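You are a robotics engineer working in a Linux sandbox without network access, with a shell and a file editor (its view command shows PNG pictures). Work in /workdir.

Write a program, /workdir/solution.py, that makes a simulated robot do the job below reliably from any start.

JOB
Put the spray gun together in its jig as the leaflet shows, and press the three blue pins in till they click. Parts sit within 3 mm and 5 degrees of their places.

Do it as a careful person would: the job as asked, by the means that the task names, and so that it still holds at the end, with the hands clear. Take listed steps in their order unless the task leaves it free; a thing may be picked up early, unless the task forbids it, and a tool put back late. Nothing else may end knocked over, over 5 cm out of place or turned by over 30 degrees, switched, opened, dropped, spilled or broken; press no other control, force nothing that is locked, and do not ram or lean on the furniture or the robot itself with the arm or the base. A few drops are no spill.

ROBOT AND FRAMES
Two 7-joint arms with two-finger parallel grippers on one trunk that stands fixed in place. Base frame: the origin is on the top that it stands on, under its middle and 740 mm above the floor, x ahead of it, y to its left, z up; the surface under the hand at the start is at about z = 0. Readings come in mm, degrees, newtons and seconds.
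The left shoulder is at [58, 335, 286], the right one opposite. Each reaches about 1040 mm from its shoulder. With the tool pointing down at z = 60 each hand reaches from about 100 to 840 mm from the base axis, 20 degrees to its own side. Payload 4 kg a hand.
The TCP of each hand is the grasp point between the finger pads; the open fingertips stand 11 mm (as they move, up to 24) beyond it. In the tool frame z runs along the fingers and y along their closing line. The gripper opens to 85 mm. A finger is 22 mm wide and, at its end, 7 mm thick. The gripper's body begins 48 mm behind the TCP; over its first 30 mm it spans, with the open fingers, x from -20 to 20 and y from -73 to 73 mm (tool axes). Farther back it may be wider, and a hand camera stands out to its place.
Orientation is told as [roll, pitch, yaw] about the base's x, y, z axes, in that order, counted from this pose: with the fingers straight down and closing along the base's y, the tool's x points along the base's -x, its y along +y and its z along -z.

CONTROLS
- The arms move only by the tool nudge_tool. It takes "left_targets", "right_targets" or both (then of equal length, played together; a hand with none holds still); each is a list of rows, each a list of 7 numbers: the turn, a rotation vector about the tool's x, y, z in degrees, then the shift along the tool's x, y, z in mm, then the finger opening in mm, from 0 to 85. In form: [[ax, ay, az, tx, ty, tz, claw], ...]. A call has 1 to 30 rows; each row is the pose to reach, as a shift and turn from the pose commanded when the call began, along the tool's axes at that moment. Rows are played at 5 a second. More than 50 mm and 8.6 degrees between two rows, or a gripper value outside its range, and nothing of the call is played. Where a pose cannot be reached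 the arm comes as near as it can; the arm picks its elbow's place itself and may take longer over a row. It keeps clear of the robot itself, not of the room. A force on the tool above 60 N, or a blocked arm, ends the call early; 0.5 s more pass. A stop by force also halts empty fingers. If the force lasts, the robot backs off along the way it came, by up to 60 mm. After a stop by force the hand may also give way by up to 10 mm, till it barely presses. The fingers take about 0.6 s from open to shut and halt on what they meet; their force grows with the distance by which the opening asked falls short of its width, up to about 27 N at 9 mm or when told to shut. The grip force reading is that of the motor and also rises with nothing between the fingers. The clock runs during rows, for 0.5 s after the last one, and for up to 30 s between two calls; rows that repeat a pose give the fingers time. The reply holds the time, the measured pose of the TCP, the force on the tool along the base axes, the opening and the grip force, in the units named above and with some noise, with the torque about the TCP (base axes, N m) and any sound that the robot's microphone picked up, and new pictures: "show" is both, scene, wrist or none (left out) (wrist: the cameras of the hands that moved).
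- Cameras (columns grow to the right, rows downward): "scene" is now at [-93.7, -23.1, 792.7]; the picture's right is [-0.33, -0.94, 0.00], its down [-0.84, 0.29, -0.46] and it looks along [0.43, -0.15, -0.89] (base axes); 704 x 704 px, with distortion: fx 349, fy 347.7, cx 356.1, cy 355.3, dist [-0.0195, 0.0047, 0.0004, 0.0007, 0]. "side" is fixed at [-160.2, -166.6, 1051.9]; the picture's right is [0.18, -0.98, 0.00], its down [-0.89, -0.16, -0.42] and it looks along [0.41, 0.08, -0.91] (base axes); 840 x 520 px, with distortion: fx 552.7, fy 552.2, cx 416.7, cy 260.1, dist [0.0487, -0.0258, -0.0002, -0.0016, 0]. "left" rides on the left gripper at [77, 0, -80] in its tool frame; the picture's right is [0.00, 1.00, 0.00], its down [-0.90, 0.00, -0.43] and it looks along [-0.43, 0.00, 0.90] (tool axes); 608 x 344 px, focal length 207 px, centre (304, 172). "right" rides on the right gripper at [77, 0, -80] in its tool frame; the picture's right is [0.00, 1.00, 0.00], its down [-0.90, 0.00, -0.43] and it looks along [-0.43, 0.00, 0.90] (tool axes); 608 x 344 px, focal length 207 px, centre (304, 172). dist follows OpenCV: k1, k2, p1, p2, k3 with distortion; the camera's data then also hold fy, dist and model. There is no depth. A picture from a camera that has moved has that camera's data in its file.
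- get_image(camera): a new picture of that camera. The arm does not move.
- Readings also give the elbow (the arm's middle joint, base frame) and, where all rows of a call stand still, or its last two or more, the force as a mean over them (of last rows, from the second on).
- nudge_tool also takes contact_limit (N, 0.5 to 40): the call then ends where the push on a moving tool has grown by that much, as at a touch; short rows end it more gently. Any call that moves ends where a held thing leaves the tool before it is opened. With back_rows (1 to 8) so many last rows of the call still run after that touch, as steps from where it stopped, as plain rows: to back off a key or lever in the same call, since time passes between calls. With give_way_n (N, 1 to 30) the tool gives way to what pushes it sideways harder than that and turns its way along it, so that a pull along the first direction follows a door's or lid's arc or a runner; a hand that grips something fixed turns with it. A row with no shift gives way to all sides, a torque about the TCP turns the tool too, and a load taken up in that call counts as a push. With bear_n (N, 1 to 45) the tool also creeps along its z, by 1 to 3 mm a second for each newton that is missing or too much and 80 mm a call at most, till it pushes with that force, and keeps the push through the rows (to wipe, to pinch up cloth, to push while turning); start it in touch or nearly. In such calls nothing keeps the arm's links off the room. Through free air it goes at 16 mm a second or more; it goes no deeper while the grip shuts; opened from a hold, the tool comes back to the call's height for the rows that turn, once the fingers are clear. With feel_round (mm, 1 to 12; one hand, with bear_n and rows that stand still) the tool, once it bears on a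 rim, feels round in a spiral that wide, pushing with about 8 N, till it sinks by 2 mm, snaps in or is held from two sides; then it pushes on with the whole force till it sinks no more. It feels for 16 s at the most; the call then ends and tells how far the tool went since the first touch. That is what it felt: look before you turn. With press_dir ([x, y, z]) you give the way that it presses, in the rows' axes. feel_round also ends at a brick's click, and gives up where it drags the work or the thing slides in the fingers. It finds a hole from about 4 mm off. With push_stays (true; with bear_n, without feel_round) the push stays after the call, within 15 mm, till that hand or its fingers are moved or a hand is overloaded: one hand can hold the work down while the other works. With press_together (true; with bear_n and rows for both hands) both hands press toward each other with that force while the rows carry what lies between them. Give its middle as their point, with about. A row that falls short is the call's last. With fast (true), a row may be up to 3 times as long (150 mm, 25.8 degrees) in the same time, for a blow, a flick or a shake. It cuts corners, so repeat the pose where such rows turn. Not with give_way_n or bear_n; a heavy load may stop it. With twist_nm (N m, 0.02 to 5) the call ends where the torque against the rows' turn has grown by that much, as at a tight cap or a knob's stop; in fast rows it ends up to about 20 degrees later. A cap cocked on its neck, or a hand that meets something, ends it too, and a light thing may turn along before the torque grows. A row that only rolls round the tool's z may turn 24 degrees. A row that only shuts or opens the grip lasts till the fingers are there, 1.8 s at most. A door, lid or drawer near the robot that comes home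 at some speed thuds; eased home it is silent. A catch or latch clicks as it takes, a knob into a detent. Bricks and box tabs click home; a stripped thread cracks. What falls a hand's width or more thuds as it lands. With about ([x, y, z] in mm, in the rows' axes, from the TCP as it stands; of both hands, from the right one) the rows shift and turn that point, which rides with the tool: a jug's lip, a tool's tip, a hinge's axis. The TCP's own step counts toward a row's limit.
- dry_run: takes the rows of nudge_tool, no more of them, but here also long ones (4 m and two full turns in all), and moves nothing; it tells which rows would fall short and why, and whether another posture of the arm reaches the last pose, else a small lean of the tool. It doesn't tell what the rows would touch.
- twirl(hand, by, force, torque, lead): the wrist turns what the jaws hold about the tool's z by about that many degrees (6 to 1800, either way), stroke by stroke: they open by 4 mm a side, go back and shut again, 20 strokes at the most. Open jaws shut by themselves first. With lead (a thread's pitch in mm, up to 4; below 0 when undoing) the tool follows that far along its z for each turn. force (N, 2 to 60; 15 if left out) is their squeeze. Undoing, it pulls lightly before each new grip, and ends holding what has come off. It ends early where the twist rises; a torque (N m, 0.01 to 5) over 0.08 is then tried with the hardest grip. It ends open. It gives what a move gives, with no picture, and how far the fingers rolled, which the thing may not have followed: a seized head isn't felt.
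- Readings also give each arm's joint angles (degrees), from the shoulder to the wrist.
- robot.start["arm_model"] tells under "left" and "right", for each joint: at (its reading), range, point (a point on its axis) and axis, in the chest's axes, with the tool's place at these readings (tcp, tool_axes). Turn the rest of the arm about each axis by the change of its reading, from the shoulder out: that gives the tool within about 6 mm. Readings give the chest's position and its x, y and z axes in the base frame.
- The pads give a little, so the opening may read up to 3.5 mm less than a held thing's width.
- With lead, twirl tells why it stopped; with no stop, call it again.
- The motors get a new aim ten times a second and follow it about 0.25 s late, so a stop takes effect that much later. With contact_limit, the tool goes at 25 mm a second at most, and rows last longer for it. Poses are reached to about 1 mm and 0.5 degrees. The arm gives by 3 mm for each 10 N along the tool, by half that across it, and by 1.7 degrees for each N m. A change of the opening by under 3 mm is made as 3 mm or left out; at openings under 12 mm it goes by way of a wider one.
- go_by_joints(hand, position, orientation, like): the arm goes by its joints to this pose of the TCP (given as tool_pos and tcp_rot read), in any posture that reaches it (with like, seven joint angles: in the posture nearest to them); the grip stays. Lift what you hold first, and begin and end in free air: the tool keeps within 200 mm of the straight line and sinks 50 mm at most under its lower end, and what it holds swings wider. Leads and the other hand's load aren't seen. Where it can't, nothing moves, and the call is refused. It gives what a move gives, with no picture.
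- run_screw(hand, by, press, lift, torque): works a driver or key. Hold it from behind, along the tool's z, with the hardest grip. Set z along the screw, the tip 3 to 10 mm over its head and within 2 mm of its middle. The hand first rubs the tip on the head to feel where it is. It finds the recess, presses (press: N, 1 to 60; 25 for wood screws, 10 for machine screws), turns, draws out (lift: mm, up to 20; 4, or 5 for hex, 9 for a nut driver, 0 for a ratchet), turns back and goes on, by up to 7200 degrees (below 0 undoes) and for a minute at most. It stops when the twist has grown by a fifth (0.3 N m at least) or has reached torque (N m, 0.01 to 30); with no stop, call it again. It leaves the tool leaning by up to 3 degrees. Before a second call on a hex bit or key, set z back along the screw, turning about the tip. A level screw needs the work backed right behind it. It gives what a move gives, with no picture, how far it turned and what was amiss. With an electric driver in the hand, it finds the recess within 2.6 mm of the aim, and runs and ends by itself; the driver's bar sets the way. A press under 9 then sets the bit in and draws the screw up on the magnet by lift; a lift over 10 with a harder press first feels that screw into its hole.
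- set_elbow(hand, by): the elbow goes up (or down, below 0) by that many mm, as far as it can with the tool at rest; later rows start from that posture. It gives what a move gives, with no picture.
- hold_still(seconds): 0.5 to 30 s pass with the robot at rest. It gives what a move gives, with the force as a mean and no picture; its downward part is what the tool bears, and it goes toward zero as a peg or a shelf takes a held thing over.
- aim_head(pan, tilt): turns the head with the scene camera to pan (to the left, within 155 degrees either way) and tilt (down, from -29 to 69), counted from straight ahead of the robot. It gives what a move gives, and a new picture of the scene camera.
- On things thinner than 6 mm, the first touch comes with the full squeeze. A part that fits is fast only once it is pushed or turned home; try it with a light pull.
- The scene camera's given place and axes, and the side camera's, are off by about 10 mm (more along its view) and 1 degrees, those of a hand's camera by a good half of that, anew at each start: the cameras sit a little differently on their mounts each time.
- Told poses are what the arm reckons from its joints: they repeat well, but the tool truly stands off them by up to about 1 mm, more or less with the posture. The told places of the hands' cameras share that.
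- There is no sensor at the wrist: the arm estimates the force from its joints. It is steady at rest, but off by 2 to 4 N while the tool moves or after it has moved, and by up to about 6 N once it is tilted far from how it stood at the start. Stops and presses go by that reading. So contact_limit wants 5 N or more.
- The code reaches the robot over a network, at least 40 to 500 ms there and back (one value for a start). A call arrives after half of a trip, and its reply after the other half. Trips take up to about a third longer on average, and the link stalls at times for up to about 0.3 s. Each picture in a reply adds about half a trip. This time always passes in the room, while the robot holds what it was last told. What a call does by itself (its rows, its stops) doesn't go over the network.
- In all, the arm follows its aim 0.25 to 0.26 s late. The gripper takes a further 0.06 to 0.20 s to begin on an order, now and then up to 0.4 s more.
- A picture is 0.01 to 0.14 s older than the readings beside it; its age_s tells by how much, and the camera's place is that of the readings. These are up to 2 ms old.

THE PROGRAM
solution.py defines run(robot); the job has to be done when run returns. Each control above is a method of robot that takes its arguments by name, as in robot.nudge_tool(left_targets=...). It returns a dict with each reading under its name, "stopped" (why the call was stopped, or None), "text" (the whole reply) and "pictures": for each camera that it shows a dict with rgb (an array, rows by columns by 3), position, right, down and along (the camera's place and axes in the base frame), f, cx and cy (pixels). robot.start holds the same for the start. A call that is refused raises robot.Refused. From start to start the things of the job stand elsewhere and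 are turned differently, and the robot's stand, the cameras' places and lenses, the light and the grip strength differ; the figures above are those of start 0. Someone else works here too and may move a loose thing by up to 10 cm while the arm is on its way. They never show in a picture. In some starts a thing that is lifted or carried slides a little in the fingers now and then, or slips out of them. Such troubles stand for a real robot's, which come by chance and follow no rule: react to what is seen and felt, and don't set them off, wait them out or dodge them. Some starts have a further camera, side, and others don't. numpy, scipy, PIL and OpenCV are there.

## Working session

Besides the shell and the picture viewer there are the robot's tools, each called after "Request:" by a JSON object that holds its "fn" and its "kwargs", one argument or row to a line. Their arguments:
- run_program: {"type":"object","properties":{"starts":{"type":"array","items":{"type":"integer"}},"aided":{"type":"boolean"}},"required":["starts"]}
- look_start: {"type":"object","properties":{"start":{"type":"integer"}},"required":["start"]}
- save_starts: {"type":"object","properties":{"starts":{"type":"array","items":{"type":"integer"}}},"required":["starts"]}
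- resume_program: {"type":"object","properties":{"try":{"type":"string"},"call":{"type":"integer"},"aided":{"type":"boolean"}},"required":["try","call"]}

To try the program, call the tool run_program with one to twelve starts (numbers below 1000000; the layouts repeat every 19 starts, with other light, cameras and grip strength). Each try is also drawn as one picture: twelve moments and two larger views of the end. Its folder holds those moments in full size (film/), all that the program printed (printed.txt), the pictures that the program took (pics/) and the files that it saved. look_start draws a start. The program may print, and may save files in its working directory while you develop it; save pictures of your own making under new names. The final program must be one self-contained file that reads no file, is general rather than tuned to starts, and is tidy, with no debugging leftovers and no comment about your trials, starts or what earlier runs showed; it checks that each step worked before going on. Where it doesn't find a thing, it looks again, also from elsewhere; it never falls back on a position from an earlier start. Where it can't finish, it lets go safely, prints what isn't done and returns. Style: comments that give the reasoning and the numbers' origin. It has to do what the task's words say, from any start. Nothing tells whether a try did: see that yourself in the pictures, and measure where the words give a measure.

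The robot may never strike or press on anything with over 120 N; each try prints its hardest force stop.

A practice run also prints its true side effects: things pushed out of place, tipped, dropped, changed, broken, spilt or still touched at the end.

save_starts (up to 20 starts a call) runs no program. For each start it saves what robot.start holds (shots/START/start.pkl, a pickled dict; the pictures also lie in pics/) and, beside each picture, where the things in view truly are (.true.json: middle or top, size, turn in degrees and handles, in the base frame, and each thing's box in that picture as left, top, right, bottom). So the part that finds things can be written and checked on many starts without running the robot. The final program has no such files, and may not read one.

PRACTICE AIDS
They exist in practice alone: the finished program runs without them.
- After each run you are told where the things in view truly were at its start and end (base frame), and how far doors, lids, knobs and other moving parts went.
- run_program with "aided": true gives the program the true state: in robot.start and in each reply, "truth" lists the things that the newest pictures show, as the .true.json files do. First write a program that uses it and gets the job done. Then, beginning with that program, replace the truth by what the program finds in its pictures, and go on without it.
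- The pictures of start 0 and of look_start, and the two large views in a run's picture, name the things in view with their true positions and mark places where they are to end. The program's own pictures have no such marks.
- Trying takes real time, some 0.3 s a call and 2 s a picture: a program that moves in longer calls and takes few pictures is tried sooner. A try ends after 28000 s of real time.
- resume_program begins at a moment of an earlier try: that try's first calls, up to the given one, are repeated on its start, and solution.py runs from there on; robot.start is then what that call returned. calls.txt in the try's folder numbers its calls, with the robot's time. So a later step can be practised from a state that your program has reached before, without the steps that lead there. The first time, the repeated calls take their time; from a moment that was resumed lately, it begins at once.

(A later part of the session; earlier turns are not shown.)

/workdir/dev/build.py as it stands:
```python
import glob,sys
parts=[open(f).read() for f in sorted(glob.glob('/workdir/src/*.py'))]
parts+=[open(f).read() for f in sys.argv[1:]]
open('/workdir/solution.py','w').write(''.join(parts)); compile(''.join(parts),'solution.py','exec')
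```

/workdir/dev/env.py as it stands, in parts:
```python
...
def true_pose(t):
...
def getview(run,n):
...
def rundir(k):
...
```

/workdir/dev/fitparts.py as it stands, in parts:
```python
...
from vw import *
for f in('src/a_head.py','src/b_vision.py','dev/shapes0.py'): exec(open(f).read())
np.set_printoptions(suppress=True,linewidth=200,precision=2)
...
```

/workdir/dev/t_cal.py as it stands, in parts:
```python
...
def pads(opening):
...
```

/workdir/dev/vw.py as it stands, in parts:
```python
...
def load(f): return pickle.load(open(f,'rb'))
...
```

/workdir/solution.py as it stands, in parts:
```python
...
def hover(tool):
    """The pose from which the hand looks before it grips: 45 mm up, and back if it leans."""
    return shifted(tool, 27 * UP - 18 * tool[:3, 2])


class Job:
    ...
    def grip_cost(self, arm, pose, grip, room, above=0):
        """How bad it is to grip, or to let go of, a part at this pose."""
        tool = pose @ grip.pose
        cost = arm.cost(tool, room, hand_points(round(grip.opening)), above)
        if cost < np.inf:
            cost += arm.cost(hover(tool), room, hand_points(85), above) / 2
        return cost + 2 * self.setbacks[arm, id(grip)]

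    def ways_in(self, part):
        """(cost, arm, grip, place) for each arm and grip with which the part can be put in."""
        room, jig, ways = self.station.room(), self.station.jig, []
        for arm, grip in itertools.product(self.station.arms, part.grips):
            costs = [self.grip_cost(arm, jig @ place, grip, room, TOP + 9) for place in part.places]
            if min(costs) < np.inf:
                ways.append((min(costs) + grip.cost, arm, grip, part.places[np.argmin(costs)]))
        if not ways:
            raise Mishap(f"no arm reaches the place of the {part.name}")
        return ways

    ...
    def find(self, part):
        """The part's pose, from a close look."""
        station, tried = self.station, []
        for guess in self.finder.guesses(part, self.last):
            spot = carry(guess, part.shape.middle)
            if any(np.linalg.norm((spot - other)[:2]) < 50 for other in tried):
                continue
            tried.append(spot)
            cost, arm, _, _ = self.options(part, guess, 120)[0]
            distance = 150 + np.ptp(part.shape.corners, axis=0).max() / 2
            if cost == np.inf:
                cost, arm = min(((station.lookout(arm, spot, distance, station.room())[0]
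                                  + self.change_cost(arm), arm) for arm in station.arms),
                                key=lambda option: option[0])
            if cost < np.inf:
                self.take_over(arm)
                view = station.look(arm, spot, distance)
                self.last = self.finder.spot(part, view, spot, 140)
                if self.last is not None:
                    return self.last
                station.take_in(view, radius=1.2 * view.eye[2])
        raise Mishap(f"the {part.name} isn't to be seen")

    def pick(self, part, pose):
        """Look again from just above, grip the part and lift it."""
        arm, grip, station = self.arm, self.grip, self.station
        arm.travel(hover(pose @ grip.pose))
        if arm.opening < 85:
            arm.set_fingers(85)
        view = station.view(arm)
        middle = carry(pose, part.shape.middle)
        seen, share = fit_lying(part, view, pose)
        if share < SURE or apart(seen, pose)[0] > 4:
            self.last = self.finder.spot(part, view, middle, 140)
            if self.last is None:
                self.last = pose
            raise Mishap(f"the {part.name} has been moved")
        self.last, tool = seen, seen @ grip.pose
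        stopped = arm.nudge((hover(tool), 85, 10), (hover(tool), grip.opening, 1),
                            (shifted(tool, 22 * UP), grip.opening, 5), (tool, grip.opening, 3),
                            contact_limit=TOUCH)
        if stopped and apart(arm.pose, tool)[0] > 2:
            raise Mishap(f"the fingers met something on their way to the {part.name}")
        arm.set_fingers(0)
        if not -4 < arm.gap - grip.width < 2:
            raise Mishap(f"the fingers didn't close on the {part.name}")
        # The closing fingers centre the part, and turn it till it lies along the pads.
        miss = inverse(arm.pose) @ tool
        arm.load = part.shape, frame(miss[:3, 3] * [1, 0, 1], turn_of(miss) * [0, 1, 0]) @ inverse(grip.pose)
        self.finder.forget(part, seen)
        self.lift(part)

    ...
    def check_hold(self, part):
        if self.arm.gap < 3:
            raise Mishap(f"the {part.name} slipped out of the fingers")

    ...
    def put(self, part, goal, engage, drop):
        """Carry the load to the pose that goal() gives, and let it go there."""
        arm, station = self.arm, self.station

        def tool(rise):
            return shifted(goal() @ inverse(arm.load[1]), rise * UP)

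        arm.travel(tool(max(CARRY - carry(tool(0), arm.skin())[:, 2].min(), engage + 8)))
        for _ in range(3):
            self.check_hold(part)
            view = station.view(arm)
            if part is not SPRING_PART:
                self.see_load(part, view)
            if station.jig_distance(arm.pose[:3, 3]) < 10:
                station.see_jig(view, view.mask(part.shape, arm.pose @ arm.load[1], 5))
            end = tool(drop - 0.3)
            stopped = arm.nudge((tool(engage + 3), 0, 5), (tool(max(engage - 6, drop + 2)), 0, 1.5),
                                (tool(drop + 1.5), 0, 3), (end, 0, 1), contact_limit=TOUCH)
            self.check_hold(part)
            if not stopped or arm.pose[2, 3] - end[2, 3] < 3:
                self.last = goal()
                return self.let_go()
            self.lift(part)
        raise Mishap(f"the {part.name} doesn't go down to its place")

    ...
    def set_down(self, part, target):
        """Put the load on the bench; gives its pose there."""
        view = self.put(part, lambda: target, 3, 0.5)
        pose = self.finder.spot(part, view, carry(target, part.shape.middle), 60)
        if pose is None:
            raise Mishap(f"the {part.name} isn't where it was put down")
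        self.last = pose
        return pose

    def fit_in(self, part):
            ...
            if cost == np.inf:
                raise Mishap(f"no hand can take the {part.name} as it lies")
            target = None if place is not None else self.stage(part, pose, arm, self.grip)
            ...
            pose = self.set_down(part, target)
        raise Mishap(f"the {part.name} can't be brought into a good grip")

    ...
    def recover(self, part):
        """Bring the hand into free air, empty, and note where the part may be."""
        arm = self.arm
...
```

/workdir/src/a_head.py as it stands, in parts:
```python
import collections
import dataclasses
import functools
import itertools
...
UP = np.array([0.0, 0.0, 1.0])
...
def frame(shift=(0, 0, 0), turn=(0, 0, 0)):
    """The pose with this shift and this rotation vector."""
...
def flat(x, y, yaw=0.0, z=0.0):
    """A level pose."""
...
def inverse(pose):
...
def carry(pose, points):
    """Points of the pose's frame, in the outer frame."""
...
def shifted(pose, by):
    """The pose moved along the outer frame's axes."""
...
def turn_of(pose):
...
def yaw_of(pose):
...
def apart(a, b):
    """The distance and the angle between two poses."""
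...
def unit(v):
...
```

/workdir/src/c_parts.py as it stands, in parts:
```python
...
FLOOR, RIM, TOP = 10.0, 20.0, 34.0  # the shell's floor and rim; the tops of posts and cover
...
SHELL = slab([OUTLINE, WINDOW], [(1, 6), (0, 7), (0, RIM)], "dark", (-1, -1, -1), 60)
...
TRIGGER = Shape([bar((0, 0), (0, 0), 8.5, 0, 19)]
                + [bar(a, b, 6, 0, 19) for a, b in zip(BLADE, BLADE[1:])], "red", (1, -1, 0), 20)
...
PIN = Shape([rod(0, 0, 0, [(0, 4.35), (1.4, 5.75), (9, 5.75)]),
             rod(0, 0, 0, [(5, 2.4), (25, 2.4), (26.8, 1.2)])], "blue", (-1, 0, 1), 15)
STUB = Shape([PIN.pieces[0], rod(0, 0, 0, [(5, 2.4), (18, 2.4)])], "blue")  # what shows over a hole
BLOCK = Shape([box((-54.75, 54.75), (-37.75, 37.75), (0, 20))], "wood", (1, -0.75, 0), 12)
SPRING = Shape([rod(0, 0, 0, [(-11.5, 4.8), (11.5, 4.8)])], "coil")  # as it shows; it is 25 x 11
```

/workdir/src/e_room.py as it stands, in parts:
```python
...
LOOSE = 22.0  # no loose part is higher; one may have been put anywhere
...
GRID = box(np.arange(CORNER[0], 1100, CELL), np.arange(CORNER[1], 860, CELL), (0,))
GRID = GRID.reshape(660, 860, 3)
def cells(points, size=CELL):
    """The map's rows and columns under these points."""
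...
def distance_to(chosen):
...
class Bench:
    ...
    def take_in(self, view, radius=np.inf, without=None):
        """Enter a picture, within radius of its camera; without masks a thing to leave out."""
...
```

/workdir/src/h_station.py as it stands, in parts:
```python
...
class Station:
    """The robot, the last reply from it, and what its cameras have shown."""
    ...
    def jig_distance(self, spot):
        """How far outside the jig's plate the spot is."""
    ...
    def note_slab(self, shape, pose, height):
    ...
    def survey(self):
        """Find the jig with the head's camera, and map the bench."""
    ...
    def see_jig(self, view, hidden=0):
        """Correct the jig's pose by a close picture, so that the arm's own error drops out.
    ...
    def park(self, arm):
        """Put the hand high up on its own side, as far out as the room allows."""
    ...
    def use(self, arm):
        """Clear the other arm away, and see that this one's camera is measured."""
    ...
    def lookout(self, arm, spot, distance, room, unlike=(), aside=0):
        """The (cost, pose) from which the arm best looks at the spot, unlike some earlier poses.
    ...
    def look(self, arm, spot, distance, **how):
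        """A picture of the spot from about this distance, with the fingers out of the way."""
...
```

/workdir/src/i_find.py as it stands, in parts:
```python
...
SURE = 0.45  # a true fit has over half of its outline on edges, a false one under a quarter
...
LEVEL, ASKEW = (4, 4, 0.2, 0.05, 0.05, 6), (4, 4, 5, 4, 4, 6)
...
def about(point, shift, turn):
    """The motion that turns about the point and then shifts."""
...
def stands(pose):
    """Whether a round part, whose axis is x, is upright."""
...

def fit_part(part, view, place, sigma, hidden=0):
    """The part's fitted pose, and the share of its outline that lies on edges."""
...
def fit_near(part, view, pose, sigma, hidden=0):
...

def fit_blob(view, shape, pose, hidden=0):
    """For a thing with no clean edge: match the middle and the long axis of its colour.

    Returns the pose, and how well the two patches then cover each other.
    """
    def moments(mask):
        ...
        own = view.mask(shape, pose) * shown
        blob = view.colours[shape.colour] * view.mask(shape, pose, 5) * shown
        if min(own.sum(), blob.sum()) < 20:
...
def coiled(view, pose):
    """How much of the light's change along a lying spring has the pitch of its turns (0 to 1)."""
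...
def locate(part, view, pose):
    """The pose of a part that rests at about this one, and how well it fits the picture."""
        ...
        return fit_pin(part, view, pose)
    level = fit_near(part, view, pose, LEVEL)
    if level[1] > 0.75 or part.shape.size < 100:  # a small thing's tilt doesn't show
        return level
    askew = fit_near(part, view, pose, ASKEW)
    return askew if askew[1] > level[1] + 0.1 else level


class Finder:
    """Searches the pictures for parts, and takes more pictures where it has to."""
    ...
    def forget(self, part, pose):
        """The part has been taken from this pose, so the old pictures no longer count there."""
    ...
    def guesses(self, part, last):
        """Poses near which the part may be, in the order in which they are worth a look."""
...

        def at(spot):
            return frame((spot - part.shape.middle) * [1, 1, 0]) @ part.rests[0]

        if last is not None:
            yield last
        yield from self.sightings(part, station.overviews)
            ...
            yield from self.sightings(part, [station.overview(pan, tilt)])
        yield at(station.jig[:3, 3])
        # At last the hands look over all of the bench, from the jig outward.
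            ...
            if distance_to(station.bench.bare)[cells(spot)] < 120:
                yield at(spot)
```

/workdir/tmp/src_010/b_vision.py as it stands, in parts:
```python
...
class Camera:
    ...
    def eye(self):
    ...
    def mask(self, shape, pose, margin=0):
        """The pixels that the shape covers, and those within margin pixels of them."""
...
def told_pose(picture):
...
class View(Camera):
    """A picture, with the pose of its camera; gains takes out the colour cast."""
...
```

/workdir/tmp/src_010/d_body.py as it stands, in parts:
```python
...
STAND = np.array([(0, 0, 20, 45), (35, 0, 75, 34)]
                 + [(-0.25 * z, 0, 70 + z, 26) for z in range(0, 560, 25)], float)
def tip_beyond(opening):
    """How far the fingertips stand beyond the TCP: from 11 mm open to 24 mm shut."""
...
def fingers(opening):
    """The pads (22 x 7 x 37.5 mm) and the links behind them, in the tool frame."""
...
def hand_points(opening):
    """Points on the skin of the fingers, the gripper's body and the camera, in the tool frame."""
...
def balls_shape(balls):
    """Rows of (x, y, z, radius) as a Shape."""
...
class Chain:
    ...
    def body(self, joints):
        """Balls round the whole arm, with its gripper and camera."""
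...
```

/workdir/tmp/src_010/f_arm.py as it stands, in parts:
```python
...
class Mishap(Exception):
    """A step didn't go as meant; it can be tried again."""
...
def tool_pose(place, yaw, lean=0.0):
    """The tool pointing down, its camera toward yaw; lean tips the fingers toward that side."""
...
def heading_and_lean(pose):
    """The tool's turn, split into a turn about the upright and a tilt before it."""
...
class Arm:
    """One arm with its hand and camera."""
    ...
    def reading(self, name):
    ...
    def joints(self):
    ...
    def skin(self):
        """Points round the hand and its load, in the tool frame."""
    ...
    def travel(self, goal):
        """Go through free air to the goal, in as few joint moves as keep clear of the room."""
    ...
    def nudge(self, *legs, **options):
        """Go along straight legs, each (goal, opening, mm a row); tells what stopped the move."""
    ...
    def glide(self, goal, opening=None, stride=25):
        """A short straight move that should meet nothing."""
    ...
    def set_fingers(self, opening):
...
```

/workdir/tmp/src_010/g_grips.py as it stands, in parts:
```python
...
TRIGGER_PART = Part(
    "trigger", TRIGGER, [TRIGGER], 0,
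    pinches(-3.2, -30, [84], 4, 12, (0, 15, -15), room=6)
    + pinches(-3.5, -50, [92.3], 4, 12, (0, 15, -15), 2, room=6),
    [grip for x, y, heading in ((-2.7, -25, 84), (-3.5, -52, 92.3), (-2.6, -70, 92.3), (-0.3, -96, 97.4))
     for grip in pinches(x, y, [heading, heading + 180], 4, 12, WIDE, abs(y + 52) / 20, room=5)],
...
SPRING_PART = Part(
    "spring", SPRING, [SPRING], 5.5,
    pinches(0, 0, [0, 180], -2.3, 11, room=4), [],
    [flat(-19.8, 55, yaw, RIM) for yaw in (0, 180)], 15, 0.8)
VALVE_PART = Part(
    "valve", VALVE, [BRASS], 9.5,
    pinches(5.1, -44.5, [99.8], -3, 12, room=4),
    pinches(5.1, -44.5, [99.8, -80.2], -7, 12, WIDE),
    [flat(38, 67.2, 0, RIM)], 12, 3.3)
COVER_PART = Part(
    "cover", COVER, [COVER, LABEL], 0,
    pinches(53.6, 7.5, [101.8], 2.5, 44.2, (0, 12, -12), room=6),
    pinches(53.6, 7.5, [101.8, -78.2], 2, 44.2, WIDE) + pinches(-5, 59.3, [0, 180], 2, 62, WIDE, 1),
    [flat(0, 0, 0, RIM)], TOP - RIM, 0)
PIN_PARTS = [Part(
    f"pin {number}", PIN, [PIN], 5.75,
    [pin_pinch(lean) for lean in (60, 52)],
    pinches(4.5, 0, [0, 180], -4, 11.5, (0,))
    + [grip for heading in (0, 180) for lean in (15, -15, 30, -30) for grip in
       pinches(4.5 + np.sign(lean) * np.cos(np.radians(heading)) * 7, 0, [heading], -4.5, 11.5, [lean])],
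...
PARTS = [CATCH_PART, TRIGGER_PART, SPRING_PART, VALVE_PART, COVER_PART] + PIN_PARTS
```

```bash
cd /workdir && cat > src/j_job.py <<'E'


# ----------------------------------------------------------------------------
# The job.
# ----------------------------------------------------------------------------

TOUCH = 8  # N; the force reading itself strays by up to 4 N on the move
CARRY = TOP + 14  # the height of a load's underside on its way
HOME = TOP + 4.4  # the top of a pin's head once it has clicked
TRIES = 10  # for each part
# Where a part that doesn't go down is tried next, in steps of twice its play: along the
# pads, where it can slide unseen, and across them.
PROBES = [(0, 0), (1, 0), (-1, 0), (0, 1), (0, -1), (2, 0), (-2, 0)]

# A way to take a part that lies at pose; with no place, it only gets to a better spot.
Way = collections.namedtuple("Way", "cost arm grip place pose")


def hover(tool):
    """The pose from which the hand looks before it grips: 45 mm up, and back if it leans."""
    return shifted(tool, 27 * UP - 18 * tool[:3, 2])


class Job:
    def __init__(self, station):
        self.station, self.finder = station, Finder(station)
        self.arm = station.arms[0]
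        self.grip = None  # the one in use
        self.last = {}  # part: where it was last known to be
        self.setbacks = collections.Counter()  # (arm, grip): how often it has failed

    # Choosing.

    def take_over(self, arm):
        self.arm = arm
        self.station.use(arm)

    def rooms(self):
        return {arm: self.station.room(arm) for arm in self.station.arms}

    def grip_cost(self, arm, pose, grip, room, above=0):
        """How bad it is to grip, or to let go of, a part at this pose."""
        tool = pose @ grip.pose
        cost = arm.cost(tool, room, hand_points(round(grip.opening)), above)
        if cost < np.inf:
            cost += arm.cost(hover(tool), room, hand_points(85), above) / 2
        return cost + 2 * self.setbacks[arm, grip]

    def ways_in(self, part, rooms):
        """Each arm and grip with which the part can be put in, with the best place for it."""
        ways = []
        for arm, grip in itertools.product(rooms, part.grips):
            costs = [self.grip_cost(arm, self.station.jig @ place, grip, rooms[arm], TOP + 9)
                     for place in part.places]
            if min(costs) < np.inf:
                ways.append(Way(min(costs) + grip.cost, arm, grip, part.places[np.argmin(costs)], None))
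        if not ways:
            raise Mishap(f"no arm reaches the place of the {part.name}")
        return ways

    def options(self, part, pose, above=0):
        """The ways to pick the part up, the best first; what is below above isn't minded."""
        rooms = self.rooms()
        if self.station.jig_distance(carry(pose, part.shape.middle)) < 10:
            above = max(above, TOP + 9)  # the map knows the jig only as a block
        ways = [Way(14 + grip.cost, arm, grip, None, None) for arm in rooms for grip in part.ferry]
        poses = [pose]
        if stands(pose):  # it can be taken from any side, but has to be laid down first
            poses = [pose @ frame(turn=(turn, 0, 0)) for turn in range(0, 360, 30)]
        else:
            ways += self.ways_in(part, rooms)
        change = {arm: 3 * (arm is not self.arm) + 2 * (arm.mount is None) for arm in rooms}
        return sorted((way._replace(pose=pose, cost=way.cost + change[way.arm] + self.grip_cost(
            way.arm, pose, way.grip, rooms[way.arm], above)) for way in ways for pose in poses),
            key=lambda way: way.cost)

    def stage(self, part, pose, carrier, grip):
        """A free spot on the bench where the carrier can put the part for an easy pick."""
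        station, rooms = self.station, self.rooms()
        ways = self.ways_in(part, rooms)
        free = distance_to(~station.bench.bare | (rooms[carrier].close > 0))
        spots = GRID[::20, ::20][free[::20, ::20] > 25]
        goal = (carry(pose, part.shape.middle) + station.jig[:3, 3]) / 2
        appeal = np.minimum(free[cells(spots)], 90) / 8 - np.linalg.norm(spots - goal, axis=1) / 40
        best, count = (np.inf, None), 0
        for spot, yaw in itertools.product(spots[np.argsort(-appeal)], range(0, 360, 30)):
            target = flat(*spot[:2], yaw) @ frame(-part.shape.middle * [1, 1, 0]) @ part.rests[0]
            if free[cells(carry(target, part.shape.corners))].min() < 20:
                continue
            count += 1
            if count > 500 or (count > 100 and best[0] < 6):
                break
            cost = self.grip_cost(carrier, target, grip, rooms[carrier]) + apart(pose, target)[1] / 200
            if cost < best[0]:
                cost += min(way.cost + 3 * (way.arm is not carrier)
                            + self.grip_cost(way.arm, target, way.grip, rooms[way.arm]) for way in ways)
                if cost < best[0]:
                    best = cost, target
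        if best[1] is None:
            raise Mishap(f"there is no free spot for the {part.name}")
        return best[1]

    # Looking and taking.

    def look_at(self, shape, pose, first):
        """A picture from above that the shape fills well; by the arm first, if that can."""
        station, spot, distance = self.station, carry(pose, shape.middle), 150 + shape.size / 2
        for arm in sorted(station.arms, key=lambda arm: arm is not first):
            if station.lookout(arm, spot, distance, station.room(arm, LOOSE))[1] is not None:
                self.take_over(arm)
                return station.look(arm, spot, distance)
        raise Mishap("no hand can get to look there")

    def find(self, part):
        """The part's pose, from a close look."""
        station, tried = self.station, []
        for guess in self.finder.guesses(part, self.last.get(part)):
            spot = carry(guess, part.shape.middle)
            if any(np.linalg.norm((spot - other)[:2]) < 50 for other in tried):
                continue
            tried.append(spot)
            way = self.options(part, guess, 120)[0]
            try:
                view = self.look_at(part.shape, guess, way.arm if way.cost < np.inf else self.arm)
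            except Mishap:
                continue
            pose = self.finder.spot(part, view, spot, 140)
            if pose is not None:
                self.last[part] = pose
                return pose
            station.take_in(view, radius=1.2 * view.eye[2])
        raise Mishap(f"the {part.name} isn't to be seen")

    def pick(self, part, pose):
        """Look again from just above, grip the part and lift it."""
        arm, grip, station = self.arm, self.grip, self.station
        arm.travel(hover(pose @ grip.pose))
        if arm.opening < 85:
            arm.set_fingers(85)
        seen, share = locate(part, station.view(arm), pose)
        if share < SURE or np.linalg.norm(carry(seen - pose, part.shape.middle)) > 5:
            raise Mishap(f"the {part.name} isn't where it was")
        self.last[part], tool = seen, seen @ grip.pose
        stopped = arm.nudge((hover(tool), 85, 10), (hover(tool), grip.opening, 1),
                            (shifted(tool, 22 * UP), grip.opening, 5), (tool, grip.opening, 3),
                            contact_limit=TOUCH)
        if stopped and apart(arm.pose, tool)[0] > 2:
            raise Mishap(f"the fingers met something on their way to the {part.name}")
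        arm.set_fingers(0)
        if not max(grip.width - 4, 2) < arm.gap < grip.width + 2:  # the pads give by up to 3.5 mm
            raise Mishap(f"the fingers didn't close on the {part.name}")
        # The closing fingers centre the part, and turn it till it lies along the pads.
        miss = inverse(arm.pose) @ tool
        arm.load = part.shape, frame(miss[:3, 3] * [1, 0, 1], turn_of(miss) * [0, 1, 0]) @ inverse(grip.pose)
        self.finder.forget(part, seen)
        self.lift(part)

    def lift(self, part):
        arm = self.arm
        rise = CARRY - carry(arm.pose, arm.skin())[:, 2].min()
        arm.nudge((shifted(arm.aim, 6 * UP), 0, 3), (shifted(arm.aim, max(rise, 7) * UP), 0, 12))
        self.check_hold(part)

    def holds(self):
        return self.arm.load is not None and self.arm.gap > 2

    def check_hold(self, part):
        if not self.holds():
            raise Mishap(f"the {part.name} slipped out of the fingers")

    def see_load(self, part, view):
        """Measure how the part sits in the fingers.

        It can slide and turn only along the pads, and the valve can roll on its pipe.
        """
        arm = self.arm
        tool, held, pinch = arm.pose, arm.load[1], (tip_beyond(arm.gap) - 4) * UP
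        pose, share = fit_part(part, view, lambda x: tool @ about(pinch, x[:3], x[3:]) @ held,
                               (1.0, 0.1, 0.7, 2 if part is VALVE_PART else 0.3, 3, 0.5))
        if share > SURE:
            arm.load = part.shape, inverse(tool) @ pose

    # Putting.

    def bring(self, pose, rise):
        """Carry the load to at least rise mm over this pose."""
        arm = self.arm
        tool = pose @ inverse(arm.load[1])
        arm.travel(shifted(tool, max(CARRY - carry(tool, arm.skin())[:, 2].min(), rise) * UP))

    def lower(self, part, pose, engage):
        """Lower the load to this pose, slowly where it engages; tells how far short it stopped."""
        arm = self.arm
        end = pose @ inverse(arm.load[1])
        arm.nudge(*[(shifted(end, rise * UP), 0, stride) for rise, stride in
                    ((engage + 3, 6), (max(engage - 6, 2), 1.5), (1.5, 3), (-0.3, 1))], contact_limit=TOUCH)
        self.check_hold(part)
        return arm.pose[2, 3] - end[2, 3]

    def let_go(self):
        """Open the fingers a little, leave upward and open them fully."""
        arm = self.arm
        arm.set_fingers(arm.gap + 6)
        arm.load = None
        arm.nudge((shifted(arm.aim, 26 * UP), arm.opening, 8), (hover(arm.aim), arm.opening, 12),
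                  (hover(arm.aim), 85, 1))

    def set_down(self, part, target):
        """Put the load on the bench."""
        self.bring(target, 11)
        self.check_hold(part)
        self.lower(part, shifted(target, 0.5 * UP), 3)
        self.last[part] = target
        self.let_go()

    def insert(self, part, place):
        """Put the load into its place, aiming by a picture that shows both."""
        arm, station = self.arm, self.station
        self.bring(station.jig @ place, part.engage + 8)
        for along, across in PROBES:
            self.check_hold(part)
            view = station.view(arm)
            if part is not SPRING_PART:  # that lies in the fingers' shadow
                self.see_load(part, view)
            station.see_jig(view, view.mask(part.shape, arm.pose @ arm.load[1], 5))
            closing = unit(arm.pose[:3, 1] * [1, 1, 0])
            aside = 2 * part.play * (along * np.cross(closing, UP) + across * closing)
            # Whatever can stop a part is 4.5 mm high or more.
            if self.lower(part, shifted(station.jig @ place, aside + part.drop * UP), part.engage) < 2.8:
                self.last[part] = station.jig @ place
                return self.let_go()
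            self.lift(part)
        raise Mishap(f"the {part.name} doesn't go down to its place")

    def press(self, part):
        """Push a pin that stands in its hole home, with the shut fingertips."""
        arm, station = self.arm, self.station
        head, room = (station.jig @ part.places[0])[:3, 3], station.room(arm)
        above = min((tool_pose(head + (tip_beyond(0) + 8) * UP, yaw) for yaw in range(0, 360, 20)),
                    key=lambda pose: arm.cost(pose, room, hand_points(0)) + apart(pose, arm.pose)[1] / 100)
        arm.travel(shifted(above, 20 * UP))
        arm.glide(above, 0)
        for push in (22, 40):  # N; the arm gives by 0.3 mm for each
            arm.nudge((shifted(above, (HOME - 0.3 * push - 2 - head[2] - 8) * UP), 0, 1.5), contact_limit=push)
            # A pin that hasn't clicked stands 7 mm higher; with none, the tips are on the cover.
            home = abs(arm.pose[2, 3] - tip_beyond(0) - HOME) < 2.2
            if home and station.reply["heard"]:
                break
        arm.nudge((shifted(above, 15 * UP), 0, 8), (shifted(above, 15 * UP), 85, 1))
        if not home:
            raise Mishap(f"{part.name} doesn't click in")

    # Checking.

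    def sits(self, part, view):
        """Whether the picture shows the part well inside the 3 mm and 5 degrees allowed.

        For a pin it is enough that it stands in its hole.
        """
        station = self.station
        station.see_jig(view, view.mask(part.shape, station.jig @ part.places[0], 4))
        place = station.jig @ part.places[0]
        if part.shape is PIN:
            seen, share = fit_blob(view, STUB, place, margin=25)
            return share > 0.55 and apart(seen, place)[0] < 7
        if part is SPRING_PART:
            trigger = view.mask(TRIGGER, station.jig @ TRIGGER_PART.places[0], 1)
            seen, share = fit_blob(view, SPRING, place, trigger)
        else:
            seen, share = fit_near(part, view, place, ASKEW if part.shape.size > 150 else LEVEL)
        shift = np.linalg.norm(carry(seen - place, [(0, 0, 0), part.shape.middle]), axis=1).max()
        return share > SURE and shift < 2.4 and apart(seen, place)[1] < 4

    def seems_in(self, part):
        """The same, from a picture taken for the purpose."""
        return self.sits(part, self.look_at(part.shape, self.station.jig @ part.places[0], self.arm))

    def review(self):
        """See that the inner parts still sit right, before the cover hides them."""
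        station = self.station
        view = self.look_at(SHELL, station.jig, self.arm)
        for part in list(station.fitted):
            if not (self.sits(part, view) or self.seems_in(part)):
                del station.fitted[part]
                raise Mishap(f"the {part.name} has shifted")

    # The steps.

    def fetch(self, part):
        """Take the part and put it in; it is first moved if it lies badly for that."""
        station, pose = self.station, self.find(part)
        for _ in range(3):
            cost, arm, self.grip, place, pose = self.options(part, pose)[0]
            if cost == np.inf:
                raise Mishap(f"no hand can take the {part.name} as it lies")
            target = self.stage(part, pose, arm, self.grip) if place is None else None
            self.take_over(arm)
            self.pick(part, pose)
            if target is None:
                return self.insert(part, place)
            self.set_down(part, target)
            pose = self.finder.spot(part, station.view(arm), carry(target, part.shape.middle), 60)
            if pose is None:
                raise Mishap(f"the {part.name} isn't where it was put down")
            self.last[part] = pose
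        raise Mishap(f"the {part.name} can't be brought into a good grip")

    def step(self, part):
        """One try at the leaflet's step for this part."""
        station = self.station
        if station.plate is None:
            station.survey()
            self.take_over(min(station.arms, key=lambda arm: np.linalg.norm(
                arm.chain.shoulder - station.jig[:3, 3])))
        # After a mishap over the jig, the part may be in its place all the same.
        over_jig = part in self.last and station.jig_distance(carry(self.last[part], part.shape.middle)) < 0
        if not (over_jig and self.seems_in(part)):
            if part is COVER_PART and not over_jig:
                self.review()
            self.fetch(part)
            if not self.sits(part, station.view(self.arm)):
                raise Mishap(f"the {part.name} doesn't seem to sit right")
        place = part.places[0]
        if part.shape is PIN:
            self.press(part)
            place = shifted(place, (HOME - place[2, 3]) * UP)
        station.fitted[part], self.grip = place, None

    def recover(self, part):
        """Bring the hand into free air, empty, and note where the part may be."""
        arm, grip, self.grip = self.arm, self.grip, None
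        self.setbacks[arm, grip] += 1
        if self.holds():
            with contextlib.suppress(Mishap):
                self.set_down(part, self.stage(part, arm.pose @ arm.load[1], arm, grip))
        if arm.load:  # a move ends where its load falls, so that lies about under the hand
            held = arm.pose @ arm.load[1]
            self.last[part] = lying_at(part, carry(held, part.shape.middle))
            if self.holds():  # with no better spot, it is lowered onto what is under it
                height = carry(held, part.shape.corners)[:, 2].min()
                arm.nudge((shifted(arm.aim, -height * UP), 0, max(2, height / 25)), contact_limit=TOUCH)
        if arm.load or arm.opening < 85:
            self.let_go()

    def assemble(self):
        """Take the steps in the leaflet's order, each till it works; gives the parts left over."""
        failures = collections.Counter()
        while True:
            left = [part for part in PARTS if part not in self.station.fitted]
            if not left or failures[left[0]] == TRIES:
                return left
            try:
                self.step(left[0])
            except Mishap as why:
                print(f"Setback: {why}.")
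                failures[left[0]] += 1
                with contextlib.suppress(Mishap):
                    self.recover(left[0])


def run(robot):
    job = Job(Station(robot))
    left = job.assemble()
    if job.station.jig is not None:
        with contextlib.suppress(Mishap):
            job.station.park(job.arm)
    print("Not done: " + ", ".join(part.name for part in left) if left else "The spray gun is put together.")
E
python3 - <<'E'
def sub(f,a,b):
    s=open(f).read(); assert s.count(a)==1,(f,a,s.count(a)); open(f,'w').write(s.replace(a,b))
sub('src/a_head.py','import dataclasses\n','import contextlib\nimport dataclasses\n')
sub('src/i_find.py','def fit_blob(view, shape, pose, hidden=0):','def fit_blob(view, shape, pose, hidden=0, margin=5):')
sub('src/i_find.py','view.mask(shape, pose, 5) * shown','view.mask(shape, pose, margin) * shown')
sub('src/i_find.py','''    Returns the pose, and how well the two patches then cover each other.
''','''    That is taken within margin pixels.  Returns the pose, and how well the two patches
    then cover each other.
''')
sub('src/i_find.py','''
        def at(spot):
            return frame((spot - part.shape.middle) * [1, 1, 0]) @ part.rests[0]

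''','')
sub('src/i_find.py','yield at(station.jig[:3, 3])','yield lying_at(part, station.jig[:3, 3])')
sub('src/i_find.py','yield at(spot)','yield lying_at(part, spot)')
sub('src/i_find.py','''def fit_part(''','''def lying_at(part, spot):
    return frame((spot - part.shape.middle) * [1, 1, 0]) @ part.rests[0]


def fit_part(''')
sub('src/i_find.py','''    level = fit_near(part, view, pose, LEVEL)
    if level[1] > 0.75 or part.shape.size < 100:  # a small thing's tilt doesn't show
        return level
    askew = fit_near(part, view, pose, ASKEW)
    return askew if askew[1] > level[1] + 0.1 else level
''','''    level = fit_near(part, view, pose, LEVEL)
    if part.shape.size < 100:  # a small thing's tilt doesn't show
        return level
    # A wide thing that isn't on the bench itself is likely to be propped on something.
    propped = part.shape.size > 150 and pose[2, 3] > part.rests[0][2, 3] + 2
    askew = fit_near(part, view, pose, ASKEW)
    return askew if askew[1] > level[1] + (-0.05 if propped else 0.12) else level
''')
sub('src/j_job.py','''        target = flat(*spot[:2], yaw) @ frame(-part.shape.middle * [1, 1, 0]) @ part.rests[0]''','''        target = flat(*spot[:2], yaw) @ lying_at(part, 0)''')
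E
cat > dev/hooks.py <<'E'


# ---- development hooks ----
import pickle, time as _time, gzip as _gz, os as _os, builtins as _bi, traceback as _tb
np.set_printoptions(suppress=True, linewidth=220, precision=2)
_N = [0]; _S = []; _TRUE = {}; _LOG = open('log.txt', 'w', buffering=1); _NOTES = []; _HELD = [None]
def log(*a): _bi.print(*a, file=_LOG)
def print(*a): log(*a); _NOTES.append(f'#{_N[0]} ' + ' '.join(map(str, a)))
def P(pose): return f"({pose[0,3]:.1f},{pose[1,3]:.1f},{pose[2,3]:.1f}|{heading_and_lean(pose)[0]:.0f},{heading_and_lean(pose)[1][0]:.0f},{heading_and_lean(pose)[1][1]:.0f})"
def PP(pose): return f"({pose[0,3]:.1f},{pose[1,3]:.1f},{pose[2,3]:.1f}|{turn_of(pose).round(1)})"
def _name(x): return next((k for k, v in globals().items() if v is x), '?')
_OURS = ('safety catch', 'trigger', 'trigger spring', 'gun valve', 'gun cover', 'gun shell', 'parts block')
def _truth(r):
    seen = {}
    for t in r.get('truth') or []:
        seen.setdefault(t['name'], []).append((*t['centre'], t['yaw'], t.get('tilt', 0)))
    for name, now in seen.items():
        old = _TRUE.setdefault(name, list(now))
        for t in now:
            if not any(np.abs(np.subtract(t, o)).max() < 1.5 for o in old):
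                if name in _OURS or name == 'push pin' or any(np.abs(np.subtract(t, o))[:3].max() < 60 for o in old) and name == 'leaflet':
                    log('      TRUTH', name, [int(a) for a in t])
                if name in _OURS: old[:] = [t]
                else: old.append(t)
_call = Station.call
def _logged(self, control, **a):
    if not _S: _S.append(self); _truth(self.reply)
    try: r = _call(self, control, **a)
    except Mishap as e: log('   REFUSED', control, np.round(a.get('position', 0)), np.round(a.get('like', 0)), str(e)[:150]); raise
    _N[0] += 1
    side = a.get('hand') or next((k[:-8] for k in a if k.endswith('_targets')), None)
    if side:
        arm = next(x for x in self.arms if x.side == side)
        extra = f" q{arm.joints.round().astype(int).tolist()}".replace(', ', ',') if 'like' in a else f" gap {arm.gap:.1f} F{arm.reading('force').round(0).astype(int).tolist()}"
        stop = (r['stopped'] or ''); stop = 'TOUCH' if 'as much as was asked' in stop else stop[:90]
        if arm.load and r.get('truth'):
            mid = carry(arm.pose @ arm.load[1], arm.load[0].middle)
            t = min(r['truth'], key=lambda t: np.linalg.norm(t['centre'] - mid)); d = (t['centre'] - mid) @ arm.pose[:3, :3]
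            if np.linalg.norm(d) < 30: extra += f" off{d.round(1)}"
        log(f"  #{_N[0]} {r['time_s']:.0f}s {side[0]} {control[:2]} {P(arm.pose)}{extra}", stop, r['heard'] or '')
    _truth(r)
    return r
Station.call = _logged
_view = Station.view
def _viewed(self, arm=None):
    v = _view(self, arm); v.number = _N[0]
    name = arm.side if arm else 'scene'
    pickle.dump(dict(picture=self.reply['pictures'][name], pose=v.pose, gains=self.gains[name], hidden=v.hidden, tool=arm.pose if arm else None, gap=arm.gap if arm else None, load=arm.load[1] if arm and arm.load else None, jig=self.jig, plate=self.plate, mount=arm.mount if arm else None, truth=self.reply.get('truth'), fitted=[PARTS.index(p) for p in self.fitted]), open(f'v{_N[0]:03d}.pkl', 'wb'))
    return v
Station.view = _viewed
_fit = fit; _K = [0]; _F = []
def fit(targets, sigma, *a, **k):
    x, n, s = _fit(targets, sigma, *a, **k)
    names = [_name(t[1]) for t in targets]
    log(f"    fit v{getattr(targets[0][0], 'number', 0)}", '+'.join(names[:2]), x[:12].round(1), *[f'{b:.2f}/{a}' for a, b in zip(n, s)])
    _F.append([(getattr(t[0], 'number', 0), nm, t[2](x)) for t, nm in zip(targets, names)]); pickle.dump(_F, open('fits.pkl', 'wb'))
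    return x, n, s
_options = Job.options
def _opts(self, part, pose, above=0):
    r = _options(self, part, pose, above)
    log('    options', PP(pose), above, *[f"{w.arm.side[0]}{'F' if w.place is None else 'D'}{(part.grips + part.ferry).index(w.grip)}:{w.cost:.1f}" for w in r[:4]])
    return r
Job.options = _opts
_blob = fit_blob
def fit_blob(view, shape, pose, *a, **k):
    p, s = _blob(view, shape, pose, *a, **k); log(f"    blob v{view.number}", PP(p), 'moved', (p - pose)[:2, 3].round(1), round(float(s), 2), f'coiled {coiled(view, p):.2f}' if shape is SPRING else '')
    _F.append([(view.number, _name(shape), p)]); pickle.dump(_F, open('fits.pkl', 'wb'))
    return p, s
_sits = Job.sits
def _sat(self, part, view):
    r = _sits(self, part, view); log('    sits', part.name, r); return r
Job.sits = _sat
_travel = Arm.travel
def _trav(self, goal):
    st = self.station
    def dump(name): pickle.dump(d, _gz.open(name, 'wb', 1))
    d = dict(side=self.side, goal=goal, jig=st.jig, reply={k: v for k, v in st.reply.items() if k not in ('pictures', 'text', 'truth')}, heights=np.float16(st.room(self) and st.heights), load=self.load and self.load[1], shape=self.load and _name(self.load[0])); n = _N[0]
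    try: _travel(self, goal)
    except Mishap as e: log('   TRAVEL FAILED', n, P(goal), e); dump(f'x{n:03d}.pkl.gz'); raise
    dump(f't{n:03d}.pkl.gz')
Arm.travel = _trav

class _Saver(pickle.Pickler):
    def persistent_id(self, x):
        if isinstance(x, Part): return ('part', PARTS.index(x))
        if isinstance(x, Grip): return next(('grip', i, (p.grips + p.ferry).index(x)) for i, p in enumerate(PARTS) if x in p.grips + p.ferry)
        if isinstance(x, Shape) or (isinstance(x, type) and globals().get(x.__name__) is x):
            if _name(x) != '?': return ('name', _name(x))
        if _S and x is _S[0].robot: return ('robot', 0)
class _Loader(pickle.Unpickler):
    def persistent_load(self, k): return PARTS[k[1]] if k[0] == 'part' else (PARTS[k[1]].grips + PARTS[k[1]].ferry)[k[2]] if k[0] == 'grip' else globals()[k[1]] if k[0] == 'name' else self.robot
def checkpoint(job, part):
    for v in job.station.overviews: v.__dict__.pop('colours', None)
    if _S:
        with _gz.open(f'ck{_N[0]}.pkl.gz', 'wb', 1) as f: _Saver(f).dump((job, _N[0]))
    log(f'===== {part.name} at call {_N[0]}')
def restore(robot, path):
    L = _Loader(_gz.open(path)); L.robot = robot; job, _N[0] = L.load(); _S.append(job.station)
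    return job
_step = Job.step
def _stepped(self, part):
    checkpoint(self, part)
    try: return _step(self, part)
    except Mishap: raise
    except Exception: log(_tb.format_exc()); raise
Job.step = _stepped
_run = run
def run(robot):
    try: _run(robot)
    finally:
        _bi.print(' | '.join(_NOTES)[-600:], f"[{_S[0].reply['time_s']:.0f}s]")
E
sed -i 's/fits=\[load(f) for f in sorted(glob.glob(run+.\/f\[0-9\]\*.pkl.))\]/fits=load(run+"\/fits.pkl")/' dev/show.py && grep -n "fits=" dev/show.py | cut -c1-120; python3 dev/build.py && python3 dev/undef.py; grep -n "room()" src/*.py
```

```text
3:run=rundir(sys.argv[1]); fits=load(run+"/fits.pkl"); ims=[]
unused local inset slab
unused local z slab
unused local j slab
unused local k slab
unused local rays balls_shape
unused local radius forward
unused local x heading_and_lean
unused local y heading_and_lean
unused local skin swing
unused local skin travel
unused local back pinches
unused local place calibrate
unused local rest sightings
unused globals ['hole', 'run']
```

```bash
cd /workdir && cat > dev/t_opt.py <<'E'
exec(open('dev/env.py').read())
class R:
    class Refused(Exception): pass
for n in map(int,sys.argv[1:]):
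    R.start=load(f'shots/{n}/start.pkl'); st=Station(R); T={}
    for f in glob.glob(f'shots/{n}/pics/*.true.json'):
        d=json.load(open(f))
        for t in (d if isinstance(d,list) else d.get('things',d)): T[t['name'],tuple(t['centre'])]=t
    T=list(T.values()); get=lambda name:[t for t in T if t['name']==name]
    st.jig=st.plate=true_pose(get('gun shell')[0]); pic=R.start['pictures']['scene']; v=View(pic,told_pose(pic),st.gains['scene'])
    v.hidden=v.mask(balls_shape(np.vstack([STAND]+[a.chain.body(a.joints) for a in st.arms])+[0,0,0,5]),np.eye(4)); st.take_in(v)
    for t in get('parts block'): st.note_slab(BLOCK,true_pose(t),20)
    st.reply=dict(st.reply); st.reply['left_joint angles']=[7,17,99,99,-17,84,-66]; st.reply['right_joint angles']=[-135,27,-95,96,27,87,58]; st.parked=set(st.arms)
    for a in st.arms: a.mount=np.eye(4)
    job=Job(st); out=[]; t0=time.time()
    for part,name in zip(PARTS,('safety catch','trigger','trigger spring','gun valve','gun cover','push pin')):
        for t in get(name):
            pose=true_pose(t)
            if name=='push pin': pose=flat(*t['centre'][:2],t['yaw'],5.75)@frame((-13.4,0,0))
            w=job.options(part,pose,30)[0]
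            out.append(f"{name.split()[-1][:3]} {w.arm.side[0]}{'F' if w.place is None else 'D'}{w.cost:.0f}")
    print(n,' | '.join(out),round(time.time()-t0))
E
python3 dev/t_opt.py $(seq 0 18)
cat > dev/t_stub.py <<'E'
exec(open('dev/env.py').read())
for r,n,h in (('10_0',170,0),('10_0',173,0),('10_6',183,0),('10_6',187,0),('10_6',229,1),('10_6',231,1),('10_0',179,0)):
    v=getview(rundir(r),n)
    for k in range(3):
        pl=v.d['jig']@PIN_PARTS[k].places[0]; p,s=fit_blob(v,STUB,pl,margin=25); print(f'{s:.2f}/{apart(p,pl)[0]:.1f}',end=' ')
    print(r,n)
for r,n in (('10_3',64),('10_3',66),('10_3',68),('10_0',68),('10_2',65),('10_5',73),('10_6',54),('10_0',82),('10_5',86),('10_6',91)):
    v=getview(rundir(r),n); pl=v.d['jig']@SPRING_PART.places[0]; p,s=fit_blob(v,SPRING,pl,v.mask(TRIGGER,v.d['jig']@TRIGGER_PART.places[0],1)); print(r,n,(inverse(pl)@p)[:2,3].round(1),round(yaw_of(inverse(pl)@p),1),round(s,2))
E
python3 dev/t_stub.py
```

```text
0 cat lD21 | tri rD3 | spr rD2 | val rD3 | cov rFinf | pin rF15 | pin rF15 | pin rD8 1
1 cat rFinf | tri rD1 | spr rD1 | val rD34 | cov rD9 | pin rF44 | pin rF17 | pin rF22 1
2 cat rFinf | tri rFinf | spr rD1 | val rD37 | cov rF17 | pin rF15 | pin rD16 | pin rD32 1
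3 cat rFinf | tri rFinf | spr rD1 | val rD31 | cov rD7 | pin rF24 | pin rD12 | pin rD11 1
4 cat rFinf | tri rFinf | spr rFinf | val rF54 | cov rD5 | pin rF28 | pin rD5 | pin rF18 1
5 cat rFinf | tri rD2 | spr rD1 | val rD3 | cov rD4 | pin rF16 | pin rF20 | pin lD10 1
6 cat rFinf | tri rFinf | spr rD1 | val rFinf | cov rFinf | pin rF32 | pin rF41 | pin rF21 1
7 cat rF44 | tri rFinf | spr rD1 | val rFinf | cov rD1 | pin rF17 | pin rF30 | pin lD23 1
8 cat rD15 | tri rFinf | spr rD1 | val rD1 | cov rD4 | pin lD10 | pin rF18 | pin lF33 1
9 cat lD41 | tri rFinf | spr rD1 | val rF50 | cov rF20 | pin rF17 | pin rD16 | pin rD9 1
10 cat rFinf | tri rD32 | spr rFinf | val rD4 | cov rD2 | pin rF19 | pin rF15 | pin rF38 1
11 cat rFinf | tri rFinf | spr rFinf | val rFinf | cov rD2 | pin rF18 | pin rD3 | pin rF26 1
12 cat rFinf | tri lD9 | spr rF20 | val rD7 | cov rD5 | pin lF19 | pin rD6 | pin rF16 1
13 cat lF37 | tri rD7 | spr rD2 | val lD7 | cov rD4 | pin rF16 | pin lD10 | pin rD5 1
14 cat rFinf | tri rFinf | spr rD1 | val rD4 | cov rD3 | pin rD11 | pin rD4 | pin rFinf 1
15 cat rD22 | tri rD10 | spr rD1 | val rD6 | cov rD8 | pin rF20 | pin rF40 | pin rF17 1
16 cat rFinf | tri rFinf | spr rD1 | val rD15 | cov rFinf | pin rD10 | pin rF25 | pin rF20 1
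17 cat rD24 | tri rFinf | spr rD1 | val rF20 | cov rD1 | pin lF25 | pin lF36 | pin rF23 1
18 cat rF55 | tri lD13 | spr rD2 | val rF27 | cov rD12 | pin rF33 | pin rD4 | pin lF18 1
0.88/2.1 0.00/0.0 0.00/0.0 10_0 170
0.77/2.0 0.00/0.0 0.00/0.0 10_0 173
0.90/1.2 0.00/0.0 0.00/0.0 10_6 183
0.73/2.4 0.00/0.0 0.00/0.0 10_6 187
0.00/0.0 0.82/0.9 0.00/0.0 10_6 229
0.00/0.0 0.84/2.1 0.00/0.0 10_6 231
0.90/4.6 0.00/0.0 0.00/0.0 10_0 179
10_3 64 [-2.7 -0.4] 1.4 0.68
10_3 66 [-2.1  1.9] -1.1 0.77
10_3 68 [3.  0.1] -3.2 0.74
10_0 68 [0.3 0.1] 1.9 0.8
10_2 65 [-2.  -0.3] -1.1 0.82
10_5 73 [-1.   0.1] -0.6 0.69
10_6 54 [-1.4  0.1] 3.8 0.66
10_0 82 [-2.3 -0.4] -2.2 0.83
10_5 86 [-0.7  2.4] -2.7 0.72
10_6 91 [-1.1  3.1] 0.8 0.74
```

```bash
cd /workdir && python3 - <<'E'
def sub(f,a,b):
    s=open(f).read(); assert s.count(a)==1,(f,a,s.count(a)); open(f,'w').write(s.replace(a,b))
sub('src/j_job.py','''        if part is SPRING_PART:
            trigger = view.mask(TRIGGER, station.jig @ TRIGGER_PART.places[0], 1)
            seen, share = fit_blob(view, SPRING, place, trigger)
        else:
            seen, share = fit_near(part, view, place, ASKEW if part.shape.size > 150 else LEVEL)
''','''        if part is SPRING_PART:  # its glints stray by 3 mm, but its pocket holds it to half that
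            trigger = view.mask(TRIGGER, station.jig @ TRIGGER_PART.places[0], 1)
            seen, share = fit_blob(view, SPRING, place, trigger)
            return share > SURE and apart(seen, place)[0] < 4.5 and apart(seen, place)[1] < 10
        seen, share = fit_near(part, view, place, ASKEW if part.shape.size > 150 else LEVEL)
''')
E
sed -i 's/job.options(part,pose,30)/job.options(part,pose,120)/' dev/t_opt.py; python3 dev/t_opt.py $(seq 0 18); python3 dev/build.py dev/hooks.py
```

```text
0 cat lD5 | tri rD1 | spr rD2 | val rD1 | cov rD4 | pin rF14 | pin rF15 | pin rD7 1
1 cat rD2 | tri rD1 | spr rD1 | val rD1 | cov rD9 | pin rF16 | pin rF16 | pin rF15 2
2 cat rD2 | tri rFinf | spr rD1 | val rD1 | cov rD7 | pin rF15 | pin rD3 | pin rD5 2
3 cat rD2 | tri lD5 | spr rD1 | val rD1 | cov rD7 | pin rF14 | pin rD6 | pin rD4 2
4 cat rD10 | tri rD2 | spr rF25 | val rD1 | cov rD5 | pin rF17 | pin rD4 | pin rF17 2
5 cat lD4 | tri rD1 | spr rD1 | val rD1 | cov rD3 | pin rF15 | pin rD9 | pin lD8 2
6 cat rD1 | tri rD1 | spr rD1 | val rD1 | cov lD8 | pin rF18 | pin rF15 | pin rF14 2
7 cat rD3 | tri rD0 | spr rD1 | val rD1 | cov rD1 | pin rF17 | pin rF14 | pin lD9 2
8 cat rD14 | tri rD0 | spr rD1 | val rD1 | cov rD2 | pin lD7 | pin rF16 | pin rF14 2
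9 cat lD5 | tri rD0 | spr rD1 | val rD1 | cov rF20 | pin rF16 | pin rD2 | pin rD6 2
10 cat rD4 | tri rD1 | spr rF22 | val rD1 | cov rD2 | pin rF15 | pin rF15 | pin rF15 2
11 cat rD3 | tri rD1 | spr rFinf | val rD1 | cov rD1 | pin rF17 | pin rD3 | pin rF14 2
12 cat lD5 | tri lD9 | spr rF20 | val rD2 | cov rD2 | pin lF19 | pin rD6 | pin rF16 1
13 cat lF17 | tri rD2 | spr rD2 | val lD5 | cov rD4 | pin rF14 | pin lD9 | pin rD5 2
14 cat lD4 | tri rD1 | spr rD1 | val rD2 | cov rD3 | pin rD10 | pin rD3 | pin rFinf 2
15 cat rD6 | tri rD3 | spr rD1 | val rD2 | cov rD8 | pin rF14 | pin rF16 | pin rF16 2
16 cat rD5 | tri rD1 | spr rD1 | val rD0 | cov rD1 | pin rD5 | pin rF16 | pin lF17 2
17 cat rD2 | tri lD5 | spr rD1 | val rD1 | cov rD1 | pin lF22 | pin lF17 | pin rF16 2
18 cat lD7 | tri rD3 | spr rD2 | val lD5 | cov rD4 | pin rF17 | pin rD4 | pin lF18 1
```

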